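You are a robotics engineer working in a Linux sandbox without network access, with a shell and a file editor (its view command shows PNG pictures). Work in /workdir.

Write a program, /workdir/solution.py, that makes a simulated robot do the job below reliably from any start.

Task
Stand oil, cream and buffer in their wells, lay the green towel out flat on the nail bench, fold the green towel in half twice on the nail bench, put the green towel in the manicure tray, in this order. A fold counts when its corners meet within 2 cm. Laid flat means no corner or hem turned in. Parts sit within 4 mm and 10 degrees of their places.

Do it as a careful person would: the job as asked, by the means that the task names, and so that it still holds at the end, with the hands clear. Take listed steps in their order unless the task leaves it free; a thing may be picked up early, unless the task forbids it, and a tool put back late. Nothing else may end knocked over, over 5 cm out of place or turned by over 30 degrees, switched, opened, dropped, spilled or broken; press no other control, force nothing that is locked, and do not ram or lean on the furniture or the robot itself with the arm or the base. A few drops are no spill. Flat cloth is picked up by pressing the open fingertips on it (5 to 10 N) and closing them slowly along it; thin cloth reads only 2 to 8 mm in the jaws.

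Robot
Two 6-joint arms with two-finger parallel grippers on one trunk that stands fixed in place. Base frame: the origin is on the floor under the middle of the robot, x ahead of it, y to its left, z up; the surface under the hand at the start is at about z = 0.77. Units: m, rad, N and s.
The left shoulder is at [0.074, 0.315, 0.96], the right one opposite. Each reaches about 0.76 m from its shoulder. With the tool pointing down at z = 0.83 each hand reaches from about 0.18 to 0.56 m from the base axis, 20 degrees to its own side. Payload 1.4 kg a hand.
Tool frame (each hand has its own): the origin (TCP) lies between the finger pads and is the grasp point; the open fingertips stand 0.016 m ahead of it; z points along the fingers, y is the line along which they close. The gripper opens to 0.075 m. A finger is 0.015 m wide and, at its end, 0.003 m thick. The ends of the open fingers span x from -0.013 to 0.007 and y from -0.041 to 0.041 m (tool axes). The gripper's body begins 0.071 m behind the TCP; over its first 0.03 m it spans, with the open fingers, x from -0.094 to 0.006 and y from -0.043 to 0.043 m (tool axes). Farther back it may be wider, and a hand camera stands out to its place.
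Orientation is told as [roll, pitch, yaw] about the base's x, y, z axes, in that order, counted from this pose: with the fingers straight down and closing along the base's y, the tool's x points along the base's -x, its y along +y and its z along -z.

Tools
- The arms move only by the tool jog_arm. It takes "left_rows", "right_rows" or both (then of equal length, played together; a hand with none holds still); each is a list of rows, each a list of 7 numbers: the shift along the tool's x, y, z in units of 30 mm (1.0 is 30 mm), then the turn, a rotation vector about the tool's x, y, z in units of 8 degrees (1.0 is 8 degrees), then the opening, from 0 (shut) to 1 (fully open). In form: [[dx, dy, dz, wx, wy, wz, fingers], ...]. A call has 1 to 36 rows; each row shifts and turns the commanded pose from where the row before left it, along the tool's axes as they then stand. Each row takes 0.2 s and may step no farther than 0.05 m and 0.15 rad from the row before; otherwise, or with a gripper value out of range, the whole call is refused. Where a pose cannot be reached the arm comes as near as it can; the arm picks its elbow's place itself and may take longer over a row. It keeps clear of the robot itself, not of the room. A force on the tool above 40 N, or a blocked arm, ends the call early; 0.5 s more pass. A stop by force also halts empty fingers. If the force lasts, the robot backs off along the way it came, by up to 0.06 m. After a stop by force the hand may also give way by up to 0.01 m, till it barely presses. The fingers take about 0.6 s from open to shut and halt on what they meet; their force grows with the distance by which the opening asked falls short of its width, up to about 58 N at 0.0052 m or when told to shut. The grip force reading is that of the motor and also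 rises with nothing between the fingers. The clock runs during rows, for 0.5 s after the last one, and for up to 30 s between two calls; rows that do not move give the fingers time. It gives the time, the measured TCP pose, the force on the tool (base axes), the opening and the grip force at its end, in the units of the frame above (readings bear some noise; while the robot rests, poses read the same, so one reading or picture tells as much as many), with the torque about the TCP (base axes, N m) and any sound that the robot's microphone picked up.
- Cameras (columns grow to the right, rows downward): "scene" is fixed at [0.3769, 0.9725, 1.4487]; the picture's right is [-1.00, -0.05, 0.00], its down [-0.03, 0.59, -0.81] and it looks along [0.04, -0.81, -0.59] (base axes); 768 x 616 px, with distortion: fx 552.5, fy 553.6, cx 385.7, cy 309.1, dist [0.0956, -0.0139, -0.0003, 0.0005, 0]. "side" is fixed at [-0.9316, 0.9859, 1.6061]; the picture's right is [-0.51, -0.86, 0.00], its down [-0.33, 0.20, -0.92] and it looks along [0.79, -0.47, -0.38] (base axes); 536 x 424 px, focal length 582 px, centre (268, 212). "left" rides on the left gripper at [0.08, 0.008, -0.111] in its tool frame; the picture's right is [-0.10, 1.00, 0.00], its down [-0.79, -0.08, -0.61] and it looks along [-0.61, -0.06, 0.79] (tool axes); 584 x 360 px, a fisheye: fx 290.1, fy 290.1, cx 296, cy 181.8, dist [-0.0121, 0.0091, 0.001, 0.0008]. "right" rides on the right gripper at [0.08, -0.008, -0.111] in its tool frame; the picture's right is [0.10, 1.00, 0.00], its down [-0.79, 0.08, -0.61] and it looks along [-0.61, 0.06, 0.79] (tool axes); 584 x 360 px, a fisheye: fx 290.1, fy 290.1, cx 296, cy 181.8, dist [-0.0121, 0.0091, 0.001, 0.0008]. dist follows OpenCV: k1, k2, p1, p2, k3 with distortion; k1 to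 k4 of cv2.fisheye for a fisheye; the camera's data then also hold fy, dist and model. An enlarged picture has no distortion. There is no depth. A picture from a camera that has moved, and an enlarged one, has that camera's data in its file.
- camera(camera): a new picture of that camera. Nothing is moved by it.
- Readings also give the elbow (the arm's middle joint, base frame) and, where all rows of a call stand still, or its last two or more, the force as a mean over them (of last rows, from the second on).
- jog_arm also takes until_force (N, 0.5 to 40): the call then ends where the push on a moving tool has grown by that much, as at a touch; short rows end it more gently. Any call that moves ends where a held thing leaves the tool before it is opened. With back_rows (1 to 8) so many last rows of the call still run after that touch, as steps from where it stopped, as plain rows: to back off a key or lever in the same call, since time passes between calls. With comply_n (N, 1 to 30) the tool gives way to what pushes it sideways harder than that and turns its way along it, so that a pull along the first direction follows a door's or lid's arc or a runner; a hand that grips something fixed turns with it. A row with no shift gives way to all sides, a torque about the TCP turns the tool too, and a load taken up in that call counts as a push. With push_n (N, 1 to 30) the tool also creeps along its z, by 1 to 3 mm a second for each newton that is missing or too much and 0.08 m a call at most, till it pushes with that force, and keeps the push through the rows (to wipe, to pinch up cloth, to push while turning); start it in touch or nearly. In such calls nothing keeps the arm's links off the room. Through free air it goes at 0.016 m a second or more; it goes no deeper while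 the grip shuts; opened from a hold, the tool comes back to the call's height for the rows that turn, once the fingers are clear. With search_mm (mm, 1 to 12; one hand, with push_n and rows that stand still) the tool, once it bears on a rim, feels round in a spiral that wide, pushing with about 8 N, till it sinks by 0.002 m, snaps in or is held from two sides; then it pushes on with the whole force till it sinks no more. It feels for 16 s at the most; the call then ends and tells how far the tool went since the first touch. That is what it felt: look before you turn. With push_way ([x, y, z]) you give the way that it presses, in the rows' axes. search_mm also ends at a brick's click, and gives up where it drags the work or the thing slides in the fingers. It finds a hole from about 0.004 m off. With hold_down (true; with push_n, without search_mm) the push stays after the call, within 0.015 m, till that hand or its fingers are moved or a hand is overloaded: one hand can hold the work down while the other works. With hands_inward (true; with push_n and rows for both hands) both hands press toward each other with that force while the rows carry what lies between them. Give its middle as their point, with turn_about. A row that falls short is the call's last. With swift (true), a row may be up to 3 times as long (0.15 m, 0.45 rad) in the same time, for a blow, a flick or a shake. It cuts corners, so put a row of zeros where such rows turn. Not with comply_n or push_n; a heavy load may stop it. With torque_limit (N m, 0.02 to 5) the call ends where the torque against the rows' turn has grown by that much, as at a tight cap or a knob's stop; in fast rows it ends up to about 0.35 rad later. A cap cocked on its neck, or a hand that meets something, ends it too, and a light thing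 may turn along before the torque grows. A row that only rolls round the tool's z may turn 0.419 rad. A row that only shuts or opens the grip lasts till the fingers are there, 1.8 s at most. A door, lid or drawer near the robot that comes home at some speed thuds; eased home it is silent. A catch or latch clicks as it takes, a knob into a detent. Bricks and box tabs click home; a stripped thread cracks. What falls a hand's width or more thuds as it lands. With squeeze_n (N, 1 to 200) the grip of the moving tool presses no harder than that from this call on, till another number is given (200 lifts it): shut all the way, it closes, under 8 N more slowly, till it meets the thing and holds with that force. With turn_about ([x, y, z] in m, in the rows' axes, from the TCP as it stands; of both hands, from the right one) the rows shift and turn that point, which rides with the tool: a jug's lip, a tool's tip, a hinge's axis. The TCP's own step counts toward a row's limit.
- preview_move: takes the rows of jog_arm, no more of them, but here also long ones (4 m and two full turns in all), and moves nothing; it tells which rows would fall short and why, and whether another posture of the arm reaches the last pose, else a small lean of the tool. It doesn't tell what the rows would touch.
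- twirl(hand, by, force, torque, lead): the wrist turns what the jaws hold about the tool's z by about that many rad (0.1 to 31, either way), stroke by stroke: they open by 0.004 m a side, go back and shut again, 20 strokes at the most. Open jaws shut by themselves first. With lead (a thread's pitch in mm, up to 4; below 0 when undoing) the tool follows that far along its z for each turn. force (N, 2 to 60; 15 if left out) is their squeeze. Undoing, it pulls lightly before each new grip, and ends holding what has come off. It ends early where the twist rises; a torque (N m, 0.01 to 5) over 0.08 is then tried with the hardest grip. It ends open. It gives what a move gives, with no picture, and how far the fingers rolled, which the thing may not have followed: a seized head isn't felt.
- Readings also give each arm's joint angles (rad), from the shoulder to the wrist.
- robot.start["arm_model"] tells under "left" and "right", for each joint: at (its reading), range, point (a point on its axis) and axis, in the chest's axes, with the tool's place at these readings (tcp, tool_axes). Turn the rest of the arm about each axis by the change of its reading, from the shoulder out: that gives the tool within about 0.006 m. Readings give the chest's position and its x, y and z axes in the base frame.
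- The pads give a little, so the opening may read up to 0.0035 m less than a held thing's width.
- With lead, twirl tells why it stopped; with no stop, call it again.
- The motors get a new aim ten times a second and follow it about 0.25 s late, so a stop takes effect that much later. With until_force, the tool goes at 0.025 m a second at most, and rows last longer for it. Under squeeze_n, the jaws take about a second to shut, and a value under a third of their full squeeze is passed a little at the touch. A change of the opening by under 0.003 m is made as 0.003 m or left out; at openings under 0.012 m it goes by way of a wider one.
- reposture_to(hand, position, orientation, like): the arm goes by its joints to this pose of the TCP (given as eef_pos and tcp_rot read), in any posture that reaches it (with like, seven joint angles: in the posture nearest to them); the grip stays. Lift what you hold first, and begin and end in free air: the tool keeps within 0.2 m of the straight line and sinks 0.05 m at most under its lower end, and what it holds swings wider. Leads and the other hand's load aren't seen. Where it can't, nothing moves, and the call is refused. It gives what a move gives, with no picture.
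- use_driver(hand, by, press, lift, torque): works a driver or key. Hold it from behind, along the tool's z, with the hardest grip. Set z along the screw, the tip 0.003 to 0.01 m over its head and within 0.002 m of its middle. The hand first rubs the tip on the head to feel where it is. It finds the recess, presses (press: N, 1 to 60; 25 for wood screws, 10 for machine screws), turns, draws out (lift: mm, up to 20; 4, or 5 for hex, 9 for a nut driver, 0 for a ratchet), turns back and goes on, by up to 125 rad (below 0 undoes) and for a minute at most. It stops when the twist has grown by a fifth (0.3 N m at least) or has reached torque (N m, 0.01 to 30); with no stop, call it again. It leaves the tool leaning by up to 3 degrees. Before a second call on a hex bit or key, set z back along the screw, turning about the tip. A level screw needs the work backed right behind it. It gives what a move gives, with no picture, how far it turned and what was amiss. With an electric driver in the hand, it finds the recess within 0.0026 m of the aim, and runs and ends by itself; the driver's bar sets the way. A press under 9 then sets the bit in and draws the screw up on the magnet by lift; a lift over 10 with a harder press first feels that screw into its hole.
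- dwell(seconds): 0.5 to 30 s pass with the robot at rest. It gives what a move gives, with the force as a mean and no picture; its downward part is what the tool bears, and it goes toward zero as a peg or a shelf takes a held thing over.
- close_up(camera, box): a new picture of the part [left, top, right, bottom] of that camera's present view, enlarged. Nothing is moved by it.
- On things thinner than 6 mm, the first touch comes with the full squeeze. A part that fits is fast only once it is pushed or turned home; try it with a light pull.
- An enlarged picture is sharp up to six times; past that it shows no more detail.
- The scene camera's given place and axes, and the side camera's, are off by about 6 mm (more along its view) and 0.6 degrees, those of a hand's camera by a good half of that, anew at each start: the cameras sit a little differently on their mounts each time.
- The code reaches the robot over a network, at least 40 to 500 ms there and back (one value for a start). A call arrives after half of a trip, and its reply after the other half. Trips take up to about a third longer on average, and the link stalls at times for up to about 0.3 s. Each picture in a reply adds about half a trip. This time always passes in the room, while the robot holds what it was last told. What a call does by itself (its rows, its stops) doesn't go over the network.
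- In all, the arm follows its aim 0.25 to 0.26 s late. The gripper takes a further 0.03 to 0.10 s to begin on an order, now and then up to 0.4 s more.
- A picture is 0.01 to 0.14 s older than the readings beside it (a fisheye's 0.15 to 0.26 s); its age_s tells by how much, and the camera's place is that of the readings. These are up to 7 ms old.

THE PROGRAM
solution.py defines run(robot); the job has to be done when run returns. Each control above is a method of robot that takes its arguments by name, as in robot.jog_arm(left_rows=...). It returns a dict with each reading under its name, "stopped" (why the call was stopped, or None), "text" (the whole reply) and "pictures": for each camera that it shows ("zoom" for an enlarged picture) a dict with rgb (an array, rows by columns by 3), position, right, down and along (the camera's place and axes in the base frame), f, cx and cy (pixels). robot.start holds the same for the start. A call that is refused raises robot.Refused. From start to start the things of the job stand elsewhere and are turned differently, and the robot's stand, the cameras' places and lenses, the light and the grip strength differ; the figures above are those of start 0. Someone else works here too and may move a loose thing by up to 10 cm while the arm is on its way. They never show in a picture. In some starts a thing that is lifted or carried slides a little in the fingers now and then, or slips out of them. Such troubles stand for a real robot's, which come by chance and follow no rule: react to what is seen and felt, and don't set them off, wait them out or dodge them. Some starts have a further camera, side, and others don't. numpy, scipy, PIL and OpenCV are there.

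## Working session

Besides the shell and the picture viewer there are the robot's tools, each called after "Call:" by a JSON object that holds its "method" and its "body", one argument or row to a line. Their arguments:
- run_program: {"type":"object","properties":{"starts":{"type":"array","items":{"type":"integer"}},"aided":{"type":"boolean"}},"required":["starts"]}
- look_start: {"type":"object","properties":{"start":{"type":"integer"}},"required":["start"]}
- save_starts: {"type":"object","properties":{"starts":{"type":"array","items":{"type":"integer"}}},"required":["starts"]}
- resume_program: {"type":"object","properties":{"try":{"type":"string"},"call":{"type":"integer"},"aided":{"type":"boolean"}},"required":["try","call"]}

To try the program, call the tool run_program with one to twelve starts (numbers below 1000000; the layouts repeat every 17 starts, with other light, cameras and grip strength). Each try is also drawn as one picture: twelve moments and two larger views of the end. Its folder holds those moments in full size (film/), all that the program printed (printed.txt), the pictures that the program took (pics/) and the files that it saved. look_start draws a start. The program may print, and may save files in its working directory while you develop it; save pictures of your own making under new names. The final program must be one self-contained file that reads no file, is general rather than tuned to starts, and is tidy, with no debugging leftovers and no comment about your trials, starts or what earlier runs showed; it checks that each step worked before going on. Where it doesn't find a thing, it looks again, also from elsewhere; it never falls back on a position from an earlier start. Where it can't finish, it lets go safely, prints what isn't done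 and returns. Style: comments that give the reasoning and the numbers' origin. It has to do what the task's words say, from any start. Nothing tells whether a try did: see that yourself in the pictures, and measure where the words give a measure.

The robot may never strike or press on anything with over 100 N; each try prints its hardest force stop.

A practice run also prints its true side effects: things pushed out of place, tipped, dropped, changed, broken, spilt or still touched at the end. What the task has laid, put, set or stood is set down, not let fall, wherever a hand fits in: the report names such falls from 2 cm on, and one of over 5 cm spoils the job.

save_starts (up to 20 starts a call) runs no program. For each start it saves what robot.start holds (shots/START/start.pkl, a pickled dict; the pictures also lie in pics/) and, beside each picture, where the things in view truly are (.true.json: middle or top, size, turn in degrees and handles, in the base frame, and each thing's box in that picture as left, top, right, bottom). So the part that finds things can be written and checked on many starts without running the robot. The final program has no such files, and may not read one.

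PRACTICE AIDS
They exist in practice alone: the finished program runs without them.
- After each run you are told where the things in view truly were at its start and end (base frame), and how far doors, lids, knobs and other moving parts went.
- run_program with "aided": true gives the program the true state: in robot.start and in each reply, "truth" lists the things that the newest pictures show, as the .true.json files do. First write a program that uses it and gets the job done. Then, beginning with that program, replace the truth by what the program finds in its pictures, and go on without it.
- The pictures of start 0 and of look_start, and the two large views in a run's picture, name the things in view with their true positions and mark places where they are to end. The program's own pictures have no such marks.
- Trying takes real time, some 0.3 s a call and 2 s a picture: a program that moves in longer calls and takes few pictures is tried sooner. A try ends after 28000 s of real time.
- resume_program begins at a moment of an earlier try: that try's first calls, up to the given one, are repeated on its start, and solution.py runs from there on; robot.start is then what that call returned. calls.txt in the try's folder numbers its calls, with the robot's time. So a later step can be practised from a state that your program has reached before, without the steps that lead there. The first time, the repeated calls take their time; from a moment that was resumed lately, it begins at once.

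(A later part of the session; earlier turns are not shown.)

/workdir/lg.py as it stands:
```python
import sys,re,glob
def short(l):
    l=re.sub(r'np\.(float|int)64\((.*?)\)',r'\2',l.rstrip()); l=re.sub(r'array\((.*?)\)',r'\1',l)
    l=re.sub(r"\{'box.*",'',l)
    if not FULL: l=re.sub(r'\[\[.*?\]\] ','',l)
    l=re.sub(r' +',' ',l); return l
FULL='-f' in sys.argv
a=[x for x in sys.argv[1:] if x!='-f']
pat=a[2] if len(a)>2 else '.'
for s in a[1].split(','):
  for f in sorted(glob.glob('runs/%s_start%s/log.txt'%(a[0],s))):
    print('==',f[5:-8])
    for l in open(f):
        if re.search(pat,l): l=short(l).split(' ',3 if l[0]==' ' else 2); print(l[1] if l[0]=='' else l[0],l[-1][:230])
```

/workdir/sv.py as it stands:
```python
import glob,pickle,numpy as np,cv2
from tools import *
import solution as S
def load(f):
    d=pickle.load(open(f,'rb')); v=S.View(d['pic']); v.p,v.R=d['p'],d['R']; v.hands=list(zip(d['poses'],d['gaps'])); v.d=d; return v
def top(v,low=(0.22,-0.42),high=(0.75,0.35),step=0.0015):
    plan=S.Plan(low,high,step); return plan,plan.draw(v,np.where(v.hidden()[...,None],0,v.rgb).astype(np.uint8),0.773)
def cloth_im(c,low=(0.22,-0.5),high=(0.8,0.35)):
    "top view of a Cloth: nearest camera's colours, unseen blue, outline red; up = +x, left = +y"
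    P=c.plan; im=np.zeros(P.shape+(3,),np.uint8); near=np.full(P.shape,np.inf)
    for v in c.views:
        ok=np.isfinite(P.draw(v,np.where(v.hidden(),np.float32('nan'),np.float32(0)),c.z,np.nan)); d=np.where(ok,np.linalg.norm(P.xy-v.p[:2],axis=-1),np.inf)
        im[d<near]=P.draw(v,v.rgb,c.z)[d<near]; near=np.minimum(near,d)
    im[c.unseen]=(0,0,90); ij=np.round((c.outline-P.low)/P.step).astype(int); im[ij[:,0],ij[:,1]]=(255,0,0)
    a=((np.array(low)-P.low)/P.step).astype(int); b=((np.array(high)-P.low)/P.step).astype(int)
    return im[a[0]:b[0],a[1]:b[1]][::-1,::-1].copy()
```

Call:
{"method": "run_program", "body": {
  "starts": [17,44,20,32,31],
  "aided": true
}}

```text
start 17: the program ran to its end; ended at 865 s after 433 calls; force stops 0; side effects: none; picture: runs/037_start17/film.png
truly, at the start (base frame, m): manicure tray middle [0.47, 0.443, 0.781], turned 4.0 degrees; cuticle oil middle [0.549, 0.388, 0.817], turned 14.0 degrees; hand cream middle [0.403, 0.394, 0.799], turned -11.0 degrees; nail buffer middle [0.48, 0.368, 0.821], turned 16.0 degrees; green towel middle [0.426, -0.219, 0.792], its own corners [[0.457, -0.149, 0.773], [0.317, -0.203, 0.773], [0.344, -0.318, 0.773], [0.535, -0.262, 0.842]], 26% lying open; nail bench top [0.522, 0.065, 0.77], turned -90.0 degrees; manicure tray top [0.472, 0.413, 0.776], turned 4.0 degrees; dust extractor switch middle [0.531, -0.44, 0.799], turned to -18.0 degrees (shut -18.0, open 18.0); dust extractor drawer middle [0.611, -0.305, 0.789], slid to -0.0 (shut 0.0, open 0.16); dust filter middle [0.622, -0.305, 0.798], turned -90.0 degrees; worn gel swatch middle [0.642, -0.305, 0.847], turned -90.0 degrees; dust extractor middle [0.642, -0.335, 0.807], turned -90.0 degrees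; pink t-shirt middle [0.459, -0.559, 0.803], its own corners (two of the hem, then the upper outer ends) [[0.45, -0.479, 0.771], [0.461, -0.55, 0.771], [0.359, -0.607, 0.771], [0.531, -0.503, 0.771]], the middle of its top edge [0.435, -0.644, 0.775], 20% lying open; nail drill switch middle [0.654, -0.615, 0.87], slid to -0.0 (shut 0.0, open 0.012); nail drill middle [0.67, -0.615, 0.878], turned -90.0 degrees; nail drill dock middle [0.662, -0.615, 0.802], turned -90.0 degrees
truly, at the end (base frame, m): manicure tray middle [0.47, 0.443, 0.781], turned 4.0 degrees; cuticle oil middle [0.378, 0.543, 0.817], turned 47.0 degrees; hand cream middle [0.463, 0.547, 0.799], turned 39.0 degrees; nail buffer middle [0.548, 0.554, 0.821], turned 2.0 degrees; green towel middle [0.426, -0.246, 0.782], its own corners [[0.438, -0.354, 0.773], [0.44, -0.346, 0.8], [0.435, -0.369, 0.786], [0.451, -0.365, 0.776]], 27% lying open; nail bench top [0.522, 0.065, 0.77], turned -90.0 degrees; manicure tray top [0.472, 0.413, 0.776], turned 4.0 degrees; pink t-shirt middle [0.459, -0.559, 0.803], its own corners (two of the hem, then the upper outer ends) [[0.45, -0.479, 0.771], [0.461, -0.55, 0.771], [0.359, -0.607, 0.771], [0.531, -0.503, 0.771]], the middle of its top edge [0.435, -0.644, 0.775], 20% lying open; dust extractor switch middle [0.531, -0.44, 0.799], turned to -18.0 degrees (shut -18.0, open 18.0); blank swatch middle [0.402, -0.785, 0.777], turned -90.0 degrees
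truly, parts that move: dust extractor switch turns from -18 (shut) to 18 (open) degrees: -18 at the start, -18 to -18 on the way, -18 at the end; dust extractor drawer slides from 0 (shut) to 160 (open) mm: -0 at the start, -0 to -0 on the way, -0 at the end; nail drill switch slides from 0 (shut) to 12 (open) mm: -0 at the start, -0 to -0 on the way, -0 at the end; make-up mirror switch turns from -18 (shut) to 18 (open) degrees: -18 at the start, -18 to -18 on the way, -18 at the end; wax heater dial turns from 0 (shut) to 180 (open) degrees: 0 at the start, 0 to 0 on the way, 0 at the end; nail cupboard left door turns from 0 (shut) to 100 (open) degrees: 0 at the start, 0 to 0 on the way, 0 at the end; nail cupboard right door turns from 0 (shut) to 100 (open) degrees: 0 at the start, 0 to 0 on the way, 0 at the end
Stopped: the towel cannot be taken up
Not done: the towel put in the tray

start 44: the program ran to its end; ended at 690 s after 398 calls; force stops 0; side effects: wj towel on the floor; picture: runs/037_start44/film.png
truly, at the start (base frame, m): manicure tray middle [0.561, 0.281, 0.781], turned -89.0 degrees; cuticle oil middle [0.503, 0.205, 0.817], turned -79.0 degrees; hand cream middle [0.515, 0.35, 0.799], turned -104.0 degrees; nail buffer middle [0.487, 0.274, 0.821], turned -77.0 degrees; green towel middle [0.508, -0.331, 0.798], its own corners [[0.554, -0.277, 0.773], [0.403, -0.32, 0.773], [0.422, -0.305, 0.813], [0.614, -0.394, 0.825]], 20% lying open; nail bench top [0.622, -0.035, 0.77], turned -90.0 degrees; manicure tray top [0.531, 0.28, 0.776], turned -89.0 degrees
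truly, at the end (base frame, m): manicure tray middle [0.561, 0.281, 0.781], turned -89.0 degrees; cuticle oil middle [0.664, 0.369, 0.817], turned -158.0 degrees; hand cream middle [0.667, 0.283, 0.799], turned -24.0 degrees; nail buffer middle [0.669, 0.198, 0.821], turned -88.0 degrees; green towel middle [0.339, -0.413, 0.017], its own corners [[0.149, -0.37, 0.007], [0.477, -0.38, 0.009], [0.442, -0.489, 0.006], [0.377, -0.334, 0.006]], 32% lying open; nail bench top [0.622, -0.035, 0.77], turned -90.0 degrees; manicure tray top [0.531, 0.28, 0.776], turned -89.0 degrees; pink t-shirt middle [0.558, -0.659, 0.803], its own corners (two of the hem, then the upper outer ends) [[0.55, -0.579, 0.771], [0.56, -0.651, 0.771], [0.459, -0.707, 0.771], [0.631, -0.603, 0.771]], the middle of its top edge [0.534, -0.744, 0.775], 20% lying open
truly, parts that move: make-up mirror switch turns from -18 (shut) to 18 (open) degrees: -18 at the start, -18 to -18 on the way, -18 at the end; nail cupboard right door turns from 0 (shut) to 100 (open) degrees: 0 at the start, 0 to 0 on the way, 0 at the end; wax heater dial turns from 0 (shut) to 180 (open) degrees: 0 at the start, 0 to 0 on the way, 0 at the end; nail cupboard left door turns from 0 (shut) to 100 (open) degrees: 0 at the start, 0 to 0 on the way, 0 at the end; dust extractor drawer slides from 0 (shut) to 160 (open) mm: -0 at the start, -0 to -0 on the way, -0 at the end; dust extractor switch turns from -18 (shut) to 18 (open) degrees: -18 at the start, -18 to -18 on the way, -18 at the end; nail drill switch slides from 0 (shut) to 12 (open) mm: -0 at the start, -0 to -0 on the way, -0 at the end
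Stopped: the towel does not come to lie flat
Not done: the towel laid out flat; the towel folded twice; the towel put in the tray

start 20: the program ran to its end; ended at 761 s after 391 calls; force stops 0; side effects: none; picture: runs/037_start20/film.png
truly, at the start (base frame, m): manicure tray middle [0.519, 0.248, 0.781], turned -91.0 degrees; cuticle oil middle [0.458, 0.173, 0.817], turned -81.0 degrees; hand cream middle [0.475, 0.318, 0.799], turned -106.0 degrees; nail buffer middle [0.444, 0.243, 0.821], turned -79.0 degrees; green towel middle [0.453, -0.438, 0.797], its own corners [[0.483, -0.374, 0.773], [0.343, -0.424, 0.772], [0.362, -0.398, 0.814], [0.585, -0.522, 0.789]], 23% lying open; nail bench top [0.572, -0.085, 0.77], turned -90.0 degrees; manicure tray top [0.489, 0.248, 0.776], turned -91.0 degrees; wax pot middle [0.482, 0.69, 0.804], turned -90.0 degrees
truly, at the end (base frame, m): manicure tray middle [0.519, 0.248, 0.781], turned -91.0 degrees; cuticle oil middle [0.624, 0.332, 0.817], turned -157.0 degrees; hand cream middle [0.624, 0.246, 0.799], turned -19.0 degrees; nail buffer middle [0.623, 0.161, 0.821], turned -91.0 degrees; green towel middle [0.458, -0.27, 0.782], its own corners [[0.472, -0.39, 0.777], [0.458, -0.391, 0.792], [0.466, -0.378, 0.793], [0.49, -0.378, 0.778]], 28% lying open; nail bench top [0.572, -0.085, 0.77], turned -90.0 degrees; manicure tray top [0.489, 0.248, 0.776], turned -91.0 degrees; wax pot middle [0.482, 0.69, 0.804], turned -90.0 degrees; pink t-shirt middle [0.508, -0.709, 0.803], its own corners (two of the hem, then the upper outer ends) [[0.5, -0.629, 0.771], [0.51, -0.701, 0.771], [0.409, -0.757, 0.771], [0.581, -0.653, 0.771]], the middle of its top edge [0.484, -0.794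, 0.775], 20% lying open; dust extractor switch middle [0.581, -0.59, 0.799], turned to -18.0 degrees (shut -18.0, open 18.0)
truly, parts that move: dust extractor switch turns from -18 (shut) to 18 (open) degrees: -18 at the start, -18 to -18 on the way, -18 at the end; make-up mirror switch turns from -18 (shut) to 18 (open) degrees: -18 at the start, -18 to -18 on the way, -18 at the end; nail cupboard right door turns from 0 (shut) to 100 (open) degrees: 0 at the start, 0 to 0 on the way, 0 at the end; wax heater dial turns from 0 (shut) to 180 (open) degrees: 0 at the start, 0 to 0 on the way, 0 at the end; nail cupboard left door turns from 0 (shut) to 100 (open) degrees: 0 at the start, 0 to 0 on the way, 0 at the end; dust extractor drawer slides from 0 (shut) to 160 (open) mm: -0 at the start, -0 to -0 on the way, -0 at the end; nail drill switch slides from 0 (shut) to 12 (open) mm: -0 at the start, -0 to -0 on the way, -0 at the end
Stopped: the towel cannot be taken up
Not done: the towel put in the tray

start 32: the program ran to its end; ended at 901 s after 374 calls; force stops 0; side effects: none; picture: runs/037_start32/film.png
truly, at the start (base frame, m): manicure tray middle [0.417, 0.245, 0.781], turned -90.0 degrees; cuticle oil middle [0.357, 0.17, 0.817], turned -80.0 degrees; hand cream middle [0.372, 0.315, 0.799], turned -105.0 degrees; nail buffer middle [0.342, 0.24, 0.821], turned -78.0 degrees; green towel middle [0.338, -0.339, 0.791], its own corners [[0.372, -0.274, 0.773], [0.219, -0.296, 0.754], [0.246, -0.302, 0.824], [0.485, -0.414, 0.792]], 27% lying open; nail bench top [0.472, -0.085, 0.77], turned -90.0 degrees; manicure tray top [0.387, 0.245, 0.776], turned -90.0 degrees; wax pot middle [0.382, 0.69, 0.804], turned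 -90.0 degrees; make-up mirror middle [0.632, 0.355, 0.995], turned -90.0 degrees; make-up mirror switch middle [0.593, 0.265, 0.811], turned to -18.0 degrees (shut -18.0, open 18.0); wax heater dial middle [0.501, 0.757, 0.81], turned to 0.0 degrees (shut 0.0, open 180.0); worn gel swatch middle [0.592, -0.455, 0.847], turned -90.0 degrees; dust extractor drawer middle [0.561, -0.455, 0.789], slid to -0.0 (shut 0.0, open 0.16)
truly, at the end (base frame, m): manicure tray middle [0.417, 0.245, 0.781], turned -90.0 degrees; cuticle oil middle [0.522, 0.331, 0.817], turned -160.0 degrees; hand cream middle [0.522, 0.245, 0.799], turned -27.0 degrees; nail buffer middle [0.522, 0.159, 0.821], turned -92.0 degrees; green towel middle [0.351, -0.257, 0.782], its own corners [[0.378, -0.377, 0.776], [0.378, -0.372, 0.786], [0.372, -0.37, 0.792], [0.382, -0.359, 0.773]], 26% lying open; nail bench top [0.472, -0.085, 0.77], turned -90.0 degrees; manicure tray top [0.387, 0.245, 0.776], turned -90.0 degrees; pink t-shirt middle [0.408, -0.709, 0.803], its own corners (two of the hem, then the upper outer ends) [[0.4, -0.629, 0.771], [0.41, -0.701, 0.771], [0.309, -0.757, 0.771], [0.481, -0.653, 0.771]], the middle of its top edge [0.384, -0.794, 0.775], 20% lying open; wax pot middle [0.382, 0.69, 0.804], turned -90.0 degrees; dust extractor switch middle [0.481, -0.59, 0.799], turned to -18.0 degrees (shut -18.0, open 18.0); worn gel swatch middle [0.592, -0.455, 0.847], turned -90.0 degrees; dust extractor drawer middle [0.561, -0.455, 0.789], slid to -0.0 (shut 0.0, open 0.16); wax heater dial middle [0.501, 0.757, 0.81], turned to 0.0 degrees (shut 0.0, open 180.0); dust filter middle [0.572, -0.455, 0.798], turned -90.0 degrees
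truly, parts that move: make-up mirror switch turns from -18 (shut) to 18 (open) degrees: -18 at the start, -18 to -18 on the way, -18 at the end; wax heater dial turns from 0 (shut) to 180 (open) degrees: 0 at the start, 0 to 0 on the way, 0 at the end; dust extractor drawer slides from 0 (shut) to 160 (open) mm: -0 at the start, -0 to -0 on the way, -0 at the end; dust extractor switch turns from -18 (shut) to 18 (open) degrees: -18 at the start, -18 to -18 on the way, -18 at the end; nail cupboard right door turns from 0 (shut) to 100 (open) degrees: 0 at the start, 0 to 0 on the way, 0 at the end; nail cupboard left door turns from 0 (shut) to 100 (open) degrees: 0 at the start, 0 to 0 on the way, 0 at the end; nail drill switch slides from 0 (shut) to 12 (open) mm: -0 at the start, -0 to -0 on the way, -0 at the end
Stopped: the towel cannot be taken up
Not done: the towel put in the tray

start 31: the program ran to its end; ended at 864 s after 407 calls; force stops 0; side effects: none; picture: runs/037_start31/film.png
truly, at the start (base frame, m): manicure tray middle [0.464, 0.388, 0.781], turned 96.0 degrees; cuticle oil middle [0.517, 0.468, 0.817], turned 106.0 degrees; hand cream middle [0.516, 0.323, 0.799], turned 81.0 degrees; nail buffer middle [0.538, 0.4, 0.821], turned 108.0 degrees; green towel middle [0.391, -0.325, 0.796], its own corners [[0.415, -0.256, 0.773], [0.266, -0.316, 0.759], [0.298, -0.307, 0.824], [0.535, -0.36, 0.804]], 25% lying open; nail bench top [0.522, -0.035, 0.77], turned -90.0 degrees; manicure tray top [0.494, 0.391, 0.776], turned 96.0 degrees; wax pot middle [0.432, 0.74, 0.804], turned -90.0 degrees
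truly, at the end (base frame, m): manicure tray middle [0.464, 0.388, 0.781], turned 95.0 degrees; cuticle oil middle [0.368, 0.293, 0.817], turned 156.0 degrees; hand cream middle [0.36, 0.377, 0.799], turned 41.0 degrees; nail buffer middle [0.352, 0.462, 0.821], turned 93.0 degrees; green towel middle [0.426, -0.276, 0.783], its own corners [[0.453, -0.392, 0.779], [0.435, -0.401, 0.789], [0.451, -0.388, 0.792], [0.447, -0.381, 0.773]], 26% lying open; nail bench top [0.522, -0.035, 0.77], turned -90.0 degrees; manicure tray top [0.494, 0.391, 0.776], turned 95.0 degrees; pink t-shirt middle [0.459, -0.659, 0.803], its own corners (two of the hem, then the upper outer ends) [[0.45, -0.579, 0.771], [0.46, -0.651, 0.771], [0.359, -0.707, 0.771], [0.531, -0.603, 0.771]], the middle of its top edge [0.434, -0.744, 0.775], 20% lying open; dust extractor switch middle [0.531, -0.54, 0.799], turned to -18.0 degrees (shut -18.0, open 18.0); wax pot middle [0.432, 0.74, 0.804], turned -90.0 degrees
truly, parts that move: dust extractor switch turns from -18 (shut) to 18 (open) degrees: -18 at the start, -18 to -18 on the way, -18 at the end; make-up mirror switch turns from -18 (shut) to 18 (open) degrees: -18 at the start, -18 to -18 on the way, -18 at the end; wax heater dial turns from 0 (shut) to 180 (open) degrees: 0 at the start, 0 to 0 on the way, 0 at the end; nail cupboard left door turns from 0 (shut) to 100 (open) degrees: 0 at the start, 0 to 0 on the way, 0 at the end; nail cupboard right door turns from 0 (shut) to 100 (open) degrees: 0 at the start, 0 to 0 on the way, 0 at the end; dust extractor drawer slides from 0 (shut) to 160 (open) mm: -0 at the start, -0 to -0 on the way, -0 at the end; nail drill switch slides from 0 (shut) to 12 (open) mm: -0 at the start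, -0 to -0 on the way, -0 at the end
Stopped: the towel cannot be taken up
Not done: the towel put in the tray
```

```bash
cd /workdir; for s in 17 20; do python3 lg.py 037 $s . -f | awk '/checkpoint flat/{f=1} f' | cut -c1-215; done
```

```text
660.7 #350 checkpoint flat0
666.4 #352 true -0.9 272.1
666.4 #352 free [[608.6, 247.1], [341.4, 241.8]]
666.4 #352 centre left [-2.4 -0. ] inset 36.8 width 271.6
666.4 #353 true 3.8 267.0
666.4 #353 free [[ 349.6, -171. ], [ 596.2, -169.5]]
666.4 #353 centre right [-7.4 -0. ] inset 38.8 width 256.4
674.9 #358 press left [ 2.9 -0.3 -1.4] [1.7 0.3 8.1] lean 0 yaw -72 open 48
674.9 #358 press right [ 0.6 -1.3 -5.7] [-0.8 0.9 7.6] lean 0 yaw -253 open 48
683.8 #359 shut left [ 5.7 0. -1.5] 3.6
683.8 #359 shut right [ 4.4 -1.1 -6.4] 3.8
685.4 #360 took [('left', 3.6), ('right', 3.8)] [[365, -162, 3], [368, 247, 10], [598, 242, 3], [593, -169, 4]] open 0.87 top 0.806
689.6 #361 hangs [3.6, 3.6] [[528.5, 28.8, 935.6], [ 528.6, -309.8, 936. ]] [21, 3] [[518, -342, 58], [513, 67, 45], [544, 65, 53], [525, -348, 57]] open 0.12 top 0.960
693.2 #362 down [[346.3, 30.5, 779.6], [ 342.1, -306.1, 780.8]] [[445, -340, 3], [456, 76, 3], [464, 69, 7], [461, -345, 6]] open 0.48 top 0.801
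700.8 #367 folded once [425.5 147.7] fill 0.88 pairs 03:[-16, 5, -3] 12:[-9, 8, -4] [[445, -340, 3], [463, 74, 3], [472, 66, 7], [461, -345, 6]] open 0.50 top 0.790
710.9 #370 start [473.2 70.7] [-411.3 2.9 -4.8 -415.8] [ -8.8 -10. -0.7 7.3] lean 14
718.6 #375 press right [-2.2 -2.1 -2.6] [ 3.3 3.7 10.3] lean 14 yaw -2 open 70
721.6 #376 shut right [ 0.1 -22.5 -1.7] 8.4
723.0 #377 took [('right', 8.0)] [[448, -330, 3], [446, 26, 24], [469, 28, 42], [465, -335, 6]] open 0.46 top 0.829
726.4 #378 mid 8.0 held [47.1 63. ] [[448, -330, 3], [428, -161, 83], [451, -160, 101], [465, -335, 6]] open 0.31 top 0.887
726.4 #379 goal [ 463.1 -339.4] [ 8.9 176.1 178.9 4.5] [-15.6 -43.3 -20.4 1.6]
730.7 #380 down 8.0 [ 2.9 -0.1 16.3] [[446, -336, 3], [436, -293, 31], [458, -304, 47], [462, -342, 6]] open 0.26 top 0.835
732.5 #381 open [[444, -336, 3], [441, -310, 64], [447, -332, 61], [460, -342, 6]] open 0.26 top 0.834
739.6 #386 folded twice [212.7 138.2] fill 0.94 pairs 01:[2, 0, -27] 02:[-5, 17, -12] 03:[-16, 6, -3] 12:[-7, 17, 15] 13:[-18, 6, 24] 23:[-11, -11, 9] [[444, -337, 3], [442, -337, 30], [449, -354, 15], [460, -343, 6
739.6 #386 checkpoint packet
743.3 #388 tray 373 [ 0.2 -0.2 0. ] 0.04
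751.4 #390 fold [0.4 4. ] lean 14
757.9 #394 press left [ 3.3 -3.6 8. ] [-0.9 -0.7 5.3] lean 23 yaw -5 open 55
760.9 #395 shut left [ 13.7 -31.6 15.4] 8.8
760.9 #395 LOST a pose is out of the left arm's reach
787.7 #403 folded twice [210. 133.8] fill 0.95 pairs 01:[1, -3, -27] 02:[-4, 18, -12] 03:[-15, 7, -3] 12:[-5, 21, 15] 13:[-16, 10, 24] 23:[-11, -11, 9] [[443, -342, 3], [442, -339, 30], [447, -360, 15], [458, -349, 
791.2 #405 tray 370 [ 0.2 -0.2 0. ] 0.05
799.4 #407 fold [0.2 1. ] lean 17
806.1 #411 press left [ 2.2 -3.3 10.3] [ 0. -0.1 3.4] lean 25 yaw -9 open 55
809.1 #412 shut left [ 12.1 -30.5 17.3] 8.6
809.1 #412 LOST a pose is out of the left arm's reach
825.8 #420 folded twice [208.5 134.6] fill 0.96 pairs 01:[-1, -7, -27] 02:[0, 17, -13] 03:[-15, 9, -3] 12:[1, 24, 14] 13:[-14, 16, 24] 23:[-15, -8, 10] [[437, -350, 3], [438, -343, 30], [437, -367, 16], [452, -359, 
829.4 #422 tray 369 [ 0.2 -0.2 0. ] 0.05
837.8 #424 fold [1.3 4.3] lean 21
844.8 #428 press left [ 0.6 -0.9 7. ] [-0.4 1.5 8.2] lean 27 yaw -17 open 55
847.8 #429 shut left [ 6. -32. 11.2] 10.0
847.8 #429 LOST a pose is out of the left arm's reach
858.2 #432 TROUBLE the towel cannot be taken up
865.3 #433 end
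488.5 #264 checkpoint flat0
493.9 #266 true 2.4 274.0
493.9 #266 free [[659.7, 83.5], [387.1, 80.5]]
493.9 #266 centre left [-7.5 0.1] inset 35.0 width 280.5
493.9 #267 true 0.8 272.1
493.9 #267 free [[ 395.6, -319.3], [ 662.9, -322.6]]
493.9 #267 centre right [ 0.9 -0. ] inset 29.8 width 271.4
501.5 #272 press left [ 7.2 -1.6 7.1] [ 0.5 -0.6 5.2] lean 19 yaw -73 open 48
501.5 #272 press right [-0.7 0.4 -2. ] [ 0.2 -0.1 7.2] lean 0 yaw -253 open 48
519.9 #273 shut left [12.9 -5.3 6.6] 3.8
519.9 #273 shut right [ 7.6 0.2 -2.3] 4.3
519.9 #273 LOST a pose is out of the left arm's reach
530.9 #282 flat? [408.1 219. 403.2 231.9] [14.4 31.4 15.8 23.9] area 0.930
530.9 #282 LOST the towel no longer lies flat
535.0 #288 inspect [[650, -335, 3], [653, 80, 3], [421, 91, 3], [421, -324, 3]] open 0.89 top 0.803
535.0 #288 flat? [412.1 216.8 405.9 228. ] [17. 29.7 20. 22.9] area 0.924
535.0 #288 near hem 410.3 area 0.92
540.1 #290 hem left true off 5.5 pinch [ 28.5 -30.3] moved [-3.7 3.7]
540.1 #291 hem right true off 2.9 pinch [28.5 30.7] moved [9. 4.5]
548.0 #296 press left [-1.9 0.6 4.4] [ 0.1 -0.6 7.7] lean 0 yaw -91 open 48
548.0 #296 press right [-0.8 0.1 -2.2] [-1.1 -0.4 11.3] lean 0 yaw 89 open 48
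552.5 #297 shut left [ 4.5 -0.2 4.2] 3.9
552.5 #297 shut right [ 7.4 -0.9 -2.6] 4.1
554.0 #298 took [('left', 3.9), ('right', 4.1)] [[650, -335, 3], [655, 80, 3], [446, 87, 7], [452, -321, 4]] open 0.82 top 0.809
554.0 #298 lays i free True
558.0 #299 hangs in 348.6 [61, 60] [[713, -335, 24], [705, 79, 9], [701, 83, 211], [698, -322, 214]] open 0.14 top 1.013
562.5 #300 down [[436.5, 51.5, 779.1], [ 444.8, -295. , 777.5]] [[668, -329, 3], [666, 87, 3], [425, 85, 3], [435, -326, 3]] open 0.93 top 0.796
571.4 #308 inspect [[670, -327, 3], [658, 90, 3], [383, 80, 3], [399, -325, 3]] open 1.00 top 0.782
571.4 #308 flat? [404.2 261.8 409.1 270.2] [ 6.1 10.5 23.6 11.7] area 1.028
571.4 #308 checkpoint flat1
576.8 #310 true 2.2 275.1
576.8 #310 free [[654.5, 84.4], [383.9, 78.1]]
576.8 #310 centre left [-6.5 -0.1] inset 35.0 width 279.3
576.8 #311 true -0.2 271.0
576.8 #311 free [[ 400.5, -316.4], [ 665.5, -322.4]]
576.8 #311 centre right [2. 0.] inset 28.7 width 266.3
584.4 #316 press left [ 3.7 -0.3 6.4] [-3.6 1.6 5.5] lean 17 yaw -71 open 48
584.4 #316 press right [ 1.9 -1.2 -1.5] [ 0.8 -0.1 6.3] lean 0 yaw -252 open 48
595.2 #317 shut left [ 9. -4.4 6.3] 3.9
595.2 #317 shut right [11.4 -1.7 -2.1] 3.9
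596.5 #318 took [('left', 3.9), ('right', 3.9)] [[657, -334, 3], [642, 81, 3], [425, 87, 3], [436, -328, 3]] open 0.85 top 0.818
599.6 #319 hangs [3.8, 3.9] [[574.2, 31.2, 920.1], [ 575.9, -306.2, 930.9]] [27, 9] [[582, -352, 63], [597, 59, 42], [586, 76, 31], [568, -335, 49]] open 0.16 top 0.949
603.1 #320 down [[399.9, 28.4, 787.1], [ 394.2, -307.7, 781.4]] [[494, -355, 4], [506, 61, 8], [501, 77, 3], [505, -337, 8]] open 0.46 top 0.801
610.1 #325 folded once [429.8 144.8] fill 0.88 pairs 03:[-13, -19, -3] 12:[4, -16, 5] [[496, -354, 5], [506, 61, 8], [502, 77, 3], [508, -335, 8]] open 0.51 top 0.793
619.2 #328 start [508.3 78.7] [-432.8 -17.5 -1.7 -413.2] [ 1.9 -1.5 -6.2 14.1] lean 17
625.3 #332 press right [-8.8 -6.6 4.9] [ 2.6 2. 14.9] lean 17 yaw -2 open 70
628.2 #333 shut right [ -3.7 -18.8 4. ] 8.3
629.5 #334 took [('right', 7.7)] [[500, -337, 6], [492, 34, 21], [484, 32, 4], [512, -320, 8]] open 0.45 top 0.808
632.8 #335 mid 7.7 held [52.9 68.2] [[500, -343, 6], [468, -160, 84], [459, -161, 67], [512, -325, 8]] open 0.31 top 0.870
632.8 #336 goal [ 501.7 -339.5] [ -3.4 178.2 177.8 15.1] [ -1.1 -39.7 -48.7 10.1]
638.2 #338 down 6.9 [-1.1 -0.3 16.4] [[497, -352, 6], [484, -304, 43], [460, -283, 39], [509, -335, 8]] open 0.27 top 0.837
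639.9 #339 open [[497, -353, 6], [481, -334, 62], [484, -324, 54], [508, -336, 9]] open 0.27 top 0.832
646.6 #344 folded twice [218.3 145.7] fill 0.93 pairs 01:[13, 6, -15] 02:[10, -9, -15] 03:[-12, -17, -1] 12:[-3, -15, 0] 13:[-25, -23, 14] 23:[-22, -8, 14] [[497, -353, 7], [484, -359, 22], [486, -344, 22], [508, -3
646.6 #344 checkpoint packet
650.1 #346 tray 383 [-0.3 -0.1 0. ] -0.03
657.7 #348 fold [-0.2 -2.1] lean 24
664.1 #352 press left [ 1.5 -0.5 13.7] [-0.1 -0.5 9.2] lean 29 yaw -6 open 55
667.0 #353 shut left [ 12.8 -34.6 16. ] 8.8
667.0 #353 LOST a pose is out of the left arm's reach
684.4 #361 folded twice [218. 145.9] fill 0.91 pairs 01:[14, 4, -15] 02:[9, -10, -15] 03:[-14, -16, -1] 12:[-5, -14, 0] 13:[-28, -20, 14] 23:[-23, -6, 14] [[493, -362, 7], [479, -366, 22], [483, -352, 22], [506, -34
688.3 #363 tray 384 [-0.3 -0.1 0. ] -0.03
696.3 #365 fold [-1. -4.9] lean 27
702.3 #369 press left [-0.6 1.2 13.9] [-1.8 4.4 10.5] lean 31 yaw -11 open 55
705.2 #370 shut left [ 10.9 -41.8 19.4] 8.4
705.2 #370 LOST a pose is out of the left arm's reach
726.8 #378 folded twice [218.9 147. ] fill 0.91 pairs 01:[14, 2, -15] 02:[6, -12, -15] 03:[-17, -14, -1] 12:[-8, -14, 0] 13:[-31, -16, 14] 23:[-23, -2, 14] [[481, -385, 7], [467, -387, 22], [475, -373, 22], [498, -3
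730.6 #380 tray 380 [-0.3 -0.1 0. ] -0.03
738.6 #382 fold [-1.9 -5. ] lean 36
745.0 #386 press left [ 3. -1.6 15.2] [0.2 0.9 9. ] lean 40 yaw -21 open 55
747.9 #387 shut left [ 7.3 -34. 18.7] 8.4
747.9 #387 LOST a pose is out of the left arm's reach
753.3 #390 TROUBLE the towel cannot be taken up
760.6 #391 end
```

```bash
cd /workdir; for s in 32 31; do python3 lg.py 037 $s . -f | awk '/checkpoint flat/{f=1} f' | grep -v " tray \| fold \[" | cut -c1-215 | head -42; done
```

```text
669.5 #291 checkpoint flat0
676.1 #293 true -0.5 277.0
676.1 #293 free [[573., 73.], [296.1, 74.8]]
676.1 #293 centre left [-3.4 0.1] inset 36.8 width 276.7
676.1 #294 true -2.7 267.2
676.1 #294 free [[ 298.3, -327.6], [ 560.6, -327. ]]
676.1 #294 centre right [-0.7 0. ] inset 32.8 width 267.3
686.5 #299 press left [ 3. -0.4 0.9] [ 2.9 -0.9 5.2] lean 1 yaw -74 open 48
686.5 #299 press right [-0.2 -1.4 -1. ] [-2.1 0.3 12. ] lean 1 yaw -254 open 48
690.1 #300 shut left [ 3.4 -0.5 0.3] 4.0
690.1 #300 shut right [ 4.2 -3. -1.6] 4.0
691.9 #301 took [('left', 4.0), ('right', 4.0)] [[551, -343, 3], [551, 73, 3], [323, 86, 3], [326, -331, 5]] open 0.87 top 0.812
695.0 #302 hangs [4.0, 4.0] [[484. , 31.4, 931.9], [ 482.6, -310. , 932. ]] [14, 0] [[518, -345, 67], [501, 61, 61], [458, 73, 54], [459, -335, 53]] open 0.17 top 0.952
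698.8 #303 down [[296.2, 32.4, 780. ], [ 294.5, -309.9, 784.4]] [[396, -355, 5], [403, 62, 8], [398, 78, 3], [394, -337, 3]] open 0.45 top 0.801
712.0 #308 folded once [429.5 147.4] fill 0.90 pairs 03:[2, -18, 2] 12:[4, -16, 5] [[397, -355, 5], [409, 60, 8], [405, 76, 3], [395, -337, 3]] open 0.50 top 0.795
723.5 #311 start [410.5 78.2] [-433.4 -18.2 -2.3 -415.4] [-2.8 -1.3 -5.7 -5.3] lean 14
732.7 #316 press right [-0.3 -0.6 0.7] [ 0.1 2.8 10. ] lean 15 yaw -1 open 70
735.9 #317 shut right [ 2.1 -20.3 2.3] 8.0
737.5 #318 took [('right', 7.2)] [[398, -343, 6], [413, 36, 65], [402, 44, 29], [396, -326, 3]] open 0.47 top 0.836
741.1 #319 mid 7.0 held [43.9 62.5] [[398, -344, 6], [393, -167, 112], [381, -157, 76], [396, -326, 3]] open 0.32 top 0.884
741.1 #320 goal [ 399.5 -345.7] [ 1.7 178.5 189.2 19.6] [ -2. -11.4 -23.7 -4.4]
746.1 #321 down 7.0 [ 0.7 -1. 17.4] [[396, -353, 6], [395, -333, 42], [382, -298, 29], [395, -335, 3]] open 0.25 top 0.821
748.2 #322 open [[394, -357, 6], [390, -338, 48], [383, -337, 55], [393, -338, 3]] open 0.26 top 0.827
756.0 #327 folded twice [217.1 143.2] fill 0.95 pairs 01:[2, -4, -11] 02:[8, -2, -15] 03:[0, -19, 2] 12:[6, 2, -4] 13:[-2, -15, 13] 23:[-8, -17, 17] [[394, -357, 5], [392, -353, 16], [386, -355, 20], [394, -338, 3]]
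756.0 #327 checkpoint packet
776.0 #335 press left [ 0.7 -1.9 8.6] [ 2.3 -2.1 9.2] lean 17 yaw -8 open 55
779.7 #336 shut left [ 5.8 -35.9 12.8] 10.1
779.7 #336 LOST a pose is out of the left arm's reach
798.3 #344 folded twice [212.7 142. ] fill 0.94 pairs 01:[1, -4, -11] 02:[8, -2, -15] 03:[-2, -18, 2] 12:[7, 2, -4] 13:[-3, -14, 13] 23:[-10, -16, 17] [[386, -368, 5], [385, -364, 16], [378, -366, 20], [388, -350, 3
820.2 #352 press left [-1.1 1.6 8.8] [ 5.3 -7.2 10.3] lean 18 yaw -13 open 55
824.0 #353 shut left [ 3.1 -27.9 11.7] 9.3
824.0 #353 LOST a pose is out of the left arm's reach
857.6 #361 folded twice [211.1 141.6] fill 0.95 pairs 01:[1, -4, -10] 02:[8, -4, -15] 03:[-3, -18, 3] 12:[7, 0, -5] 13:[-4, -14, 13] 23:[-11, -14, 18] [[383, -372, 6], [382, -368, 16], [375, -368, 21], [386, -354, 3
879.2 #369 press left [ 2.3 -3.1 9.8] [ 2.6 -2.2 8.3] lean 21 yaw -16 open 55
882.4 #370 shut left [ 4.1 -32.7 11.7] 9.7
882.4 #370 LOST a pose is out of the left arm's reach
893.2 #373 TROUBLE the towel cannot be taken up
900.6 #374 end
658.1 #325 checkpoint flat0
664.0 #327 true -0.3 274.0
664.0 #327 free [[618.4, 139.8], [342.5, 138.2]]
664.0 #327 centre left [-5.2 -0. ] inset 34.8 width 283.5
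664.0 #328 true -2.2 274.2
664.0 #328 free [[ 352.6, -262.4], [ 611. , -267.3]]
664.0 #328 centre right [-6.9 -0.1] inset 31.6 width 260.3
672.9 #333 press left [ 3.2 -1.9 6.9] [ 4.8 -2.8 8.7] lean 1 yaw -72 open 48
672.9 #333 press right [ 1.6 -1.4 -6.2] [-0.1 0.9 7.6] lean 1 yaw -253 open 48
676.2 #334 shut left [ 2.9 -2. 6.6] 4.4
676.2 #334 shut right [ 4.2 -3. -6.4] 4.2
677.8 #335 took [('left', 4.2), ('right', 4.2)] [[599, -273, 5], [592, 138, 3], [367, 150, 3], [370, -267, 3]] open 0.87 top 0.812
681.5 #336 hangs [4.2, 4.2] [[535.4, 29.1, 934.3], [ 535.2, -310.4, 934.8]] [25, 6] [[533, -349, 54], [542, 60, 57], [512, 72, 44], [526, -328, 52]] open 0.16 top 0.957
685.1 #337 down [[354.3, 33.2, 783.7], [ 350.6, -307.9, 781. ]] [[464, -341, 9], [456, 70, 9], [462, 81, 3], [450, -333, 3]] open 0.48 top 0.803
697.9 #342 folded once [427.4 147.5] fill 0.89 pairs 03:[12, -9, 5] 12:[-6, -10, 6] [[462, -342, 8], [469, 66, 9], [475, 76, 3], [450, -333, 3]] open 0.51 top 0.791
707.6 #345 start [475.3 72.5] [-415.1 -7.1 3. -406.4] [ 0.2 -6.5 -0.7 -12. ] lean 14
715.5 #350 press right [ 0.2 0.9 -2.6] [5.1 6.8 9.8] lean 15 yaw -2 open 70
718.5 #351 shut right [ 1.4 -20.6 -1.5] 8.4
719.9 #352 took [('right', 7.6)] [[460, -334, 9], [457, 33, 81], [465, 46, 29], [450, -326, 4]] open 0.47 top 0.851
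723.3 #353 mid 7.6 held [43.8 60.7] [[460, -334, 9], [439, -163, 134], [448, -150, 83], [450, -326, 4]] open 0.31 top 0.904
723.3 #354 goal [ 464.5 -335.9] [ 1.5 171.9 185.1 9.2] [ -4.2 -31.3 -22.6 -14.4]
727.8 #355 down 6.2 [ 0.7 -1.2 16. ] [[458, -337, 10], [436, -328, 63], [444, -283, 39], [449, -329, 4]] open 0.25 top 0.833
729.7 #356 open [[458, -337, 9], [439, -323, 65], [454, -317, 59], [449, -328, 4]] open 0.26 top 0.835
736.9 #361 folded twice [214.5 143.8] fill 0.93 pairs 01:[15, 15, -10] 02:[5, 2, -11] 03:[9, -8, 6] 12:[-10, -13, -1] 13:[-6, -23, 16] 23:[4, -10, 17] [[458, -337, 9], [443, -352, 19], [453, -339, 20], [449, -329, 3
736.9 #361 checkpoint packet
755.7 #369 press left [ 0.8 -2.7 16.1] [ 3.2 -3.8 11.6] lean 24 yaw -7 open 55
759.2 #370 shut left [ 12.5 -36.9 19.3] 9.6
759.2 #370 LOST a pose is out of the left arm's reach
776.2 #378 folded twice [212.3 142. ] fill 0.94 pairs 01:[17, 13, -10] 02:[4, 0, -12] 03:[9, -9, 6] 12:[-13, -13, -2] 13:[-8, -22, 16] 23:[5, -9, 18] [[458, -353, 9], [441, -366, 19], [454, -353, 21], [449, -344, 3]
794.7 #386 press left [ 1. -0.9 16.4] [ 1.8 -0.7 11.1] lean 28 yaw -11 open 55
797.8 #387 shut left [ 11.4 -34.4 18.7] 8.8
797.8 #387 LOST a pose is out of the left arm's reach
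815.6 #395 folded twice [214. 139.6] fill 0.94 pairs 01:[17, 10, -10] 02:[3, -4, -13] 03:[8, -11, 6] 12:[-14, -14, -3] 13:[-9, -21, 16] 23:[5, -7, 19] [[456, -371, 9], [439, -381, 19], [453, -367, 22], [448, -360, 3
833.3 #402 press left [ 1.4 -1.7 17.4] [ 2.8 -2.5 13.8] lean 33 yaw -15 open 55
836.3 #403 shut left [ 13.6 -34.2 18.6] 8.4
836.3 #403 LOST a pose is out of the left arm's reach
856.0 #406 TROUBLE the towel cannot be taken up
863.4 #407 end
```

```bash
cd /workdir; python3 lg.py 037 44 . -f | awk '/checkpoint stood/{f=1} f' | grep -v "press\|shut\|notch\|corner " | cut -c1-190 | head -90
```

```text
271.1 #174 checkpoint stood
281.5 #180 inspect [[556, -275, 3], [405, -319, 3], [424, -304, 43], [616, -391, 55]] open 0.20 top 0.852
281.5 #180 near hem 98.4 area 0.24
304.1 #189 took [('right', 14.0)] [[564, -277, 3], [413, -321, 3], [464, -296, 75], [610, -399, 48]] open 0.20 top 0.845
313.7 #191 hung 0.14 11.4 [[481, 93, 263], [525, -29, 448], [445, 38, 461], [532, 97, 219]] open 0.11 top 1.309
318.6 #192 dragged [[461, -208, 4], [518, -484, 3], [481, -413, 64], [594, -162, 9]] open 0.31 top 0.835
326.0 #196 length 267.8 hem False
336.9 #205 inspect [[452, -231, 4], [548, -508, 3], [542, -471, 60], [594, -162, 9]] open 0.33 top 0.843
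336.9 #205 near hem 281.3 area 0.39
357.0 #213 took [('right', 2.3)] [[485, -251, 7], [547, -508, 3], [546, -474, 45], [591, -160, 9]] open 0.32 top 0.820
362.6 #214 hung 0.14 2.3 [[485, 86, 478], [493, 80, 100], [476, 34, 3], [490, 123, 240]] open 0.10 top 1.262
367.8 #215 dragged [[494, -423, 7], [399, -131, -52], [399, -53, -105], [578, -262, 3]] open 0.38 top 0.799
375.6 #219 length 316.4 hem False
392.6 #230 LOST the towel is not in sight
406.8 #238 LOST the towel is not in sight
420.7 #246 LOST the towel is not in sight
435.0 #254 LOST the towel is not in sight
448.9 #262 LOST the towel is not in sight
463.2 #270 LOST the towel is not in sight
477.8 #278 LOST the towel is not in sight
491.7 #286 LOST the towel is not in sight
506.0 #294 LOST the towel is not in sight
520.2 #302 LOST the towel is not in sight
534.3 #310 LOST the towel is not in sight
548.3 #318 LOST the towel is not in sight
562.5 #326 LOST the towel is not in sight
576.6 #334 LOST the towel is not in sight
590.5 #342 LOST the towel is not in sight
604.7 #350 LOST the towel is not in sight
618.5 #358 LOST the towel is not in sight
632.7 #366 LOST the towel is not in sight
647.0 #374 LOST the towel is not in sight
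661.0 #382 LOST the towel is not in sight
675.3 #390 LOST the towel is not in sight
689.3 #398 LOST the towel is not in sight
689.3 #398 TROUBLE the towel does not come to lie flat
689.3 #398 end
```

```bash
cd /workdir; cat big.py; for s in 17 20 32 31; do ls runs/037_start$s | grep -n "second_fold" | tr '\n' ' '; ls runs/037_start$s | grep -A2 "second_fold" | tail -2 | tr '\n' ' '; echo; done
```

```text
"big.py cols width file...: raw pictures, larger"
import sys
from sv import *
ims=[]; W=int(sys.argv[2])
for pat in sys.argv[3:]:
  for f in sorted(glob.glob('runs/'+pat+'*.pkl')):
    v=load(f); t=v.d['towel']; z=W/v.rgb.shape[1]; im=cv2.resize(v.rgb,None,fx=z,fy=z,interpolation=cv2.INTER_AREA if z<1 else cv2.INTER_CUBIC)
    if t:
        C=np.array(t['own_corners'])@v.d['gauge'][0].T+v.d['gauge'][1]
        for k,q in enumerate(v.project(C)*z): cv2.putText(im,str(k),(int(q[0])-3,int(q[1])+4),0,0.4,(255,0,0),1)
    cv2.putText(im,f[5:-4],(4,14),0,0.45,(255,255,0),1); ims.append(im[:int(W*0.85)])
save(grid(ims,int(sys.argv[1])),'a.png'); print(len(ims))
99:s090_second_fold.pkl 100:s091_second_fold.pkl s092_survey.pkl s093_survey.pkl 
95:s085_second_fold.pkl 96:s086_second_fold.pkl s087_survey.pkl s088_survey.pkl 
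88:s079_second_fold.pkl 89:s080_second_fold.pkl s081_survey.pkl s082_survey.pkl 
94:s085_second_fold.pkl 95:s086_second_fold.pkl s087_survey.pkl s088_survey.pkl 
```

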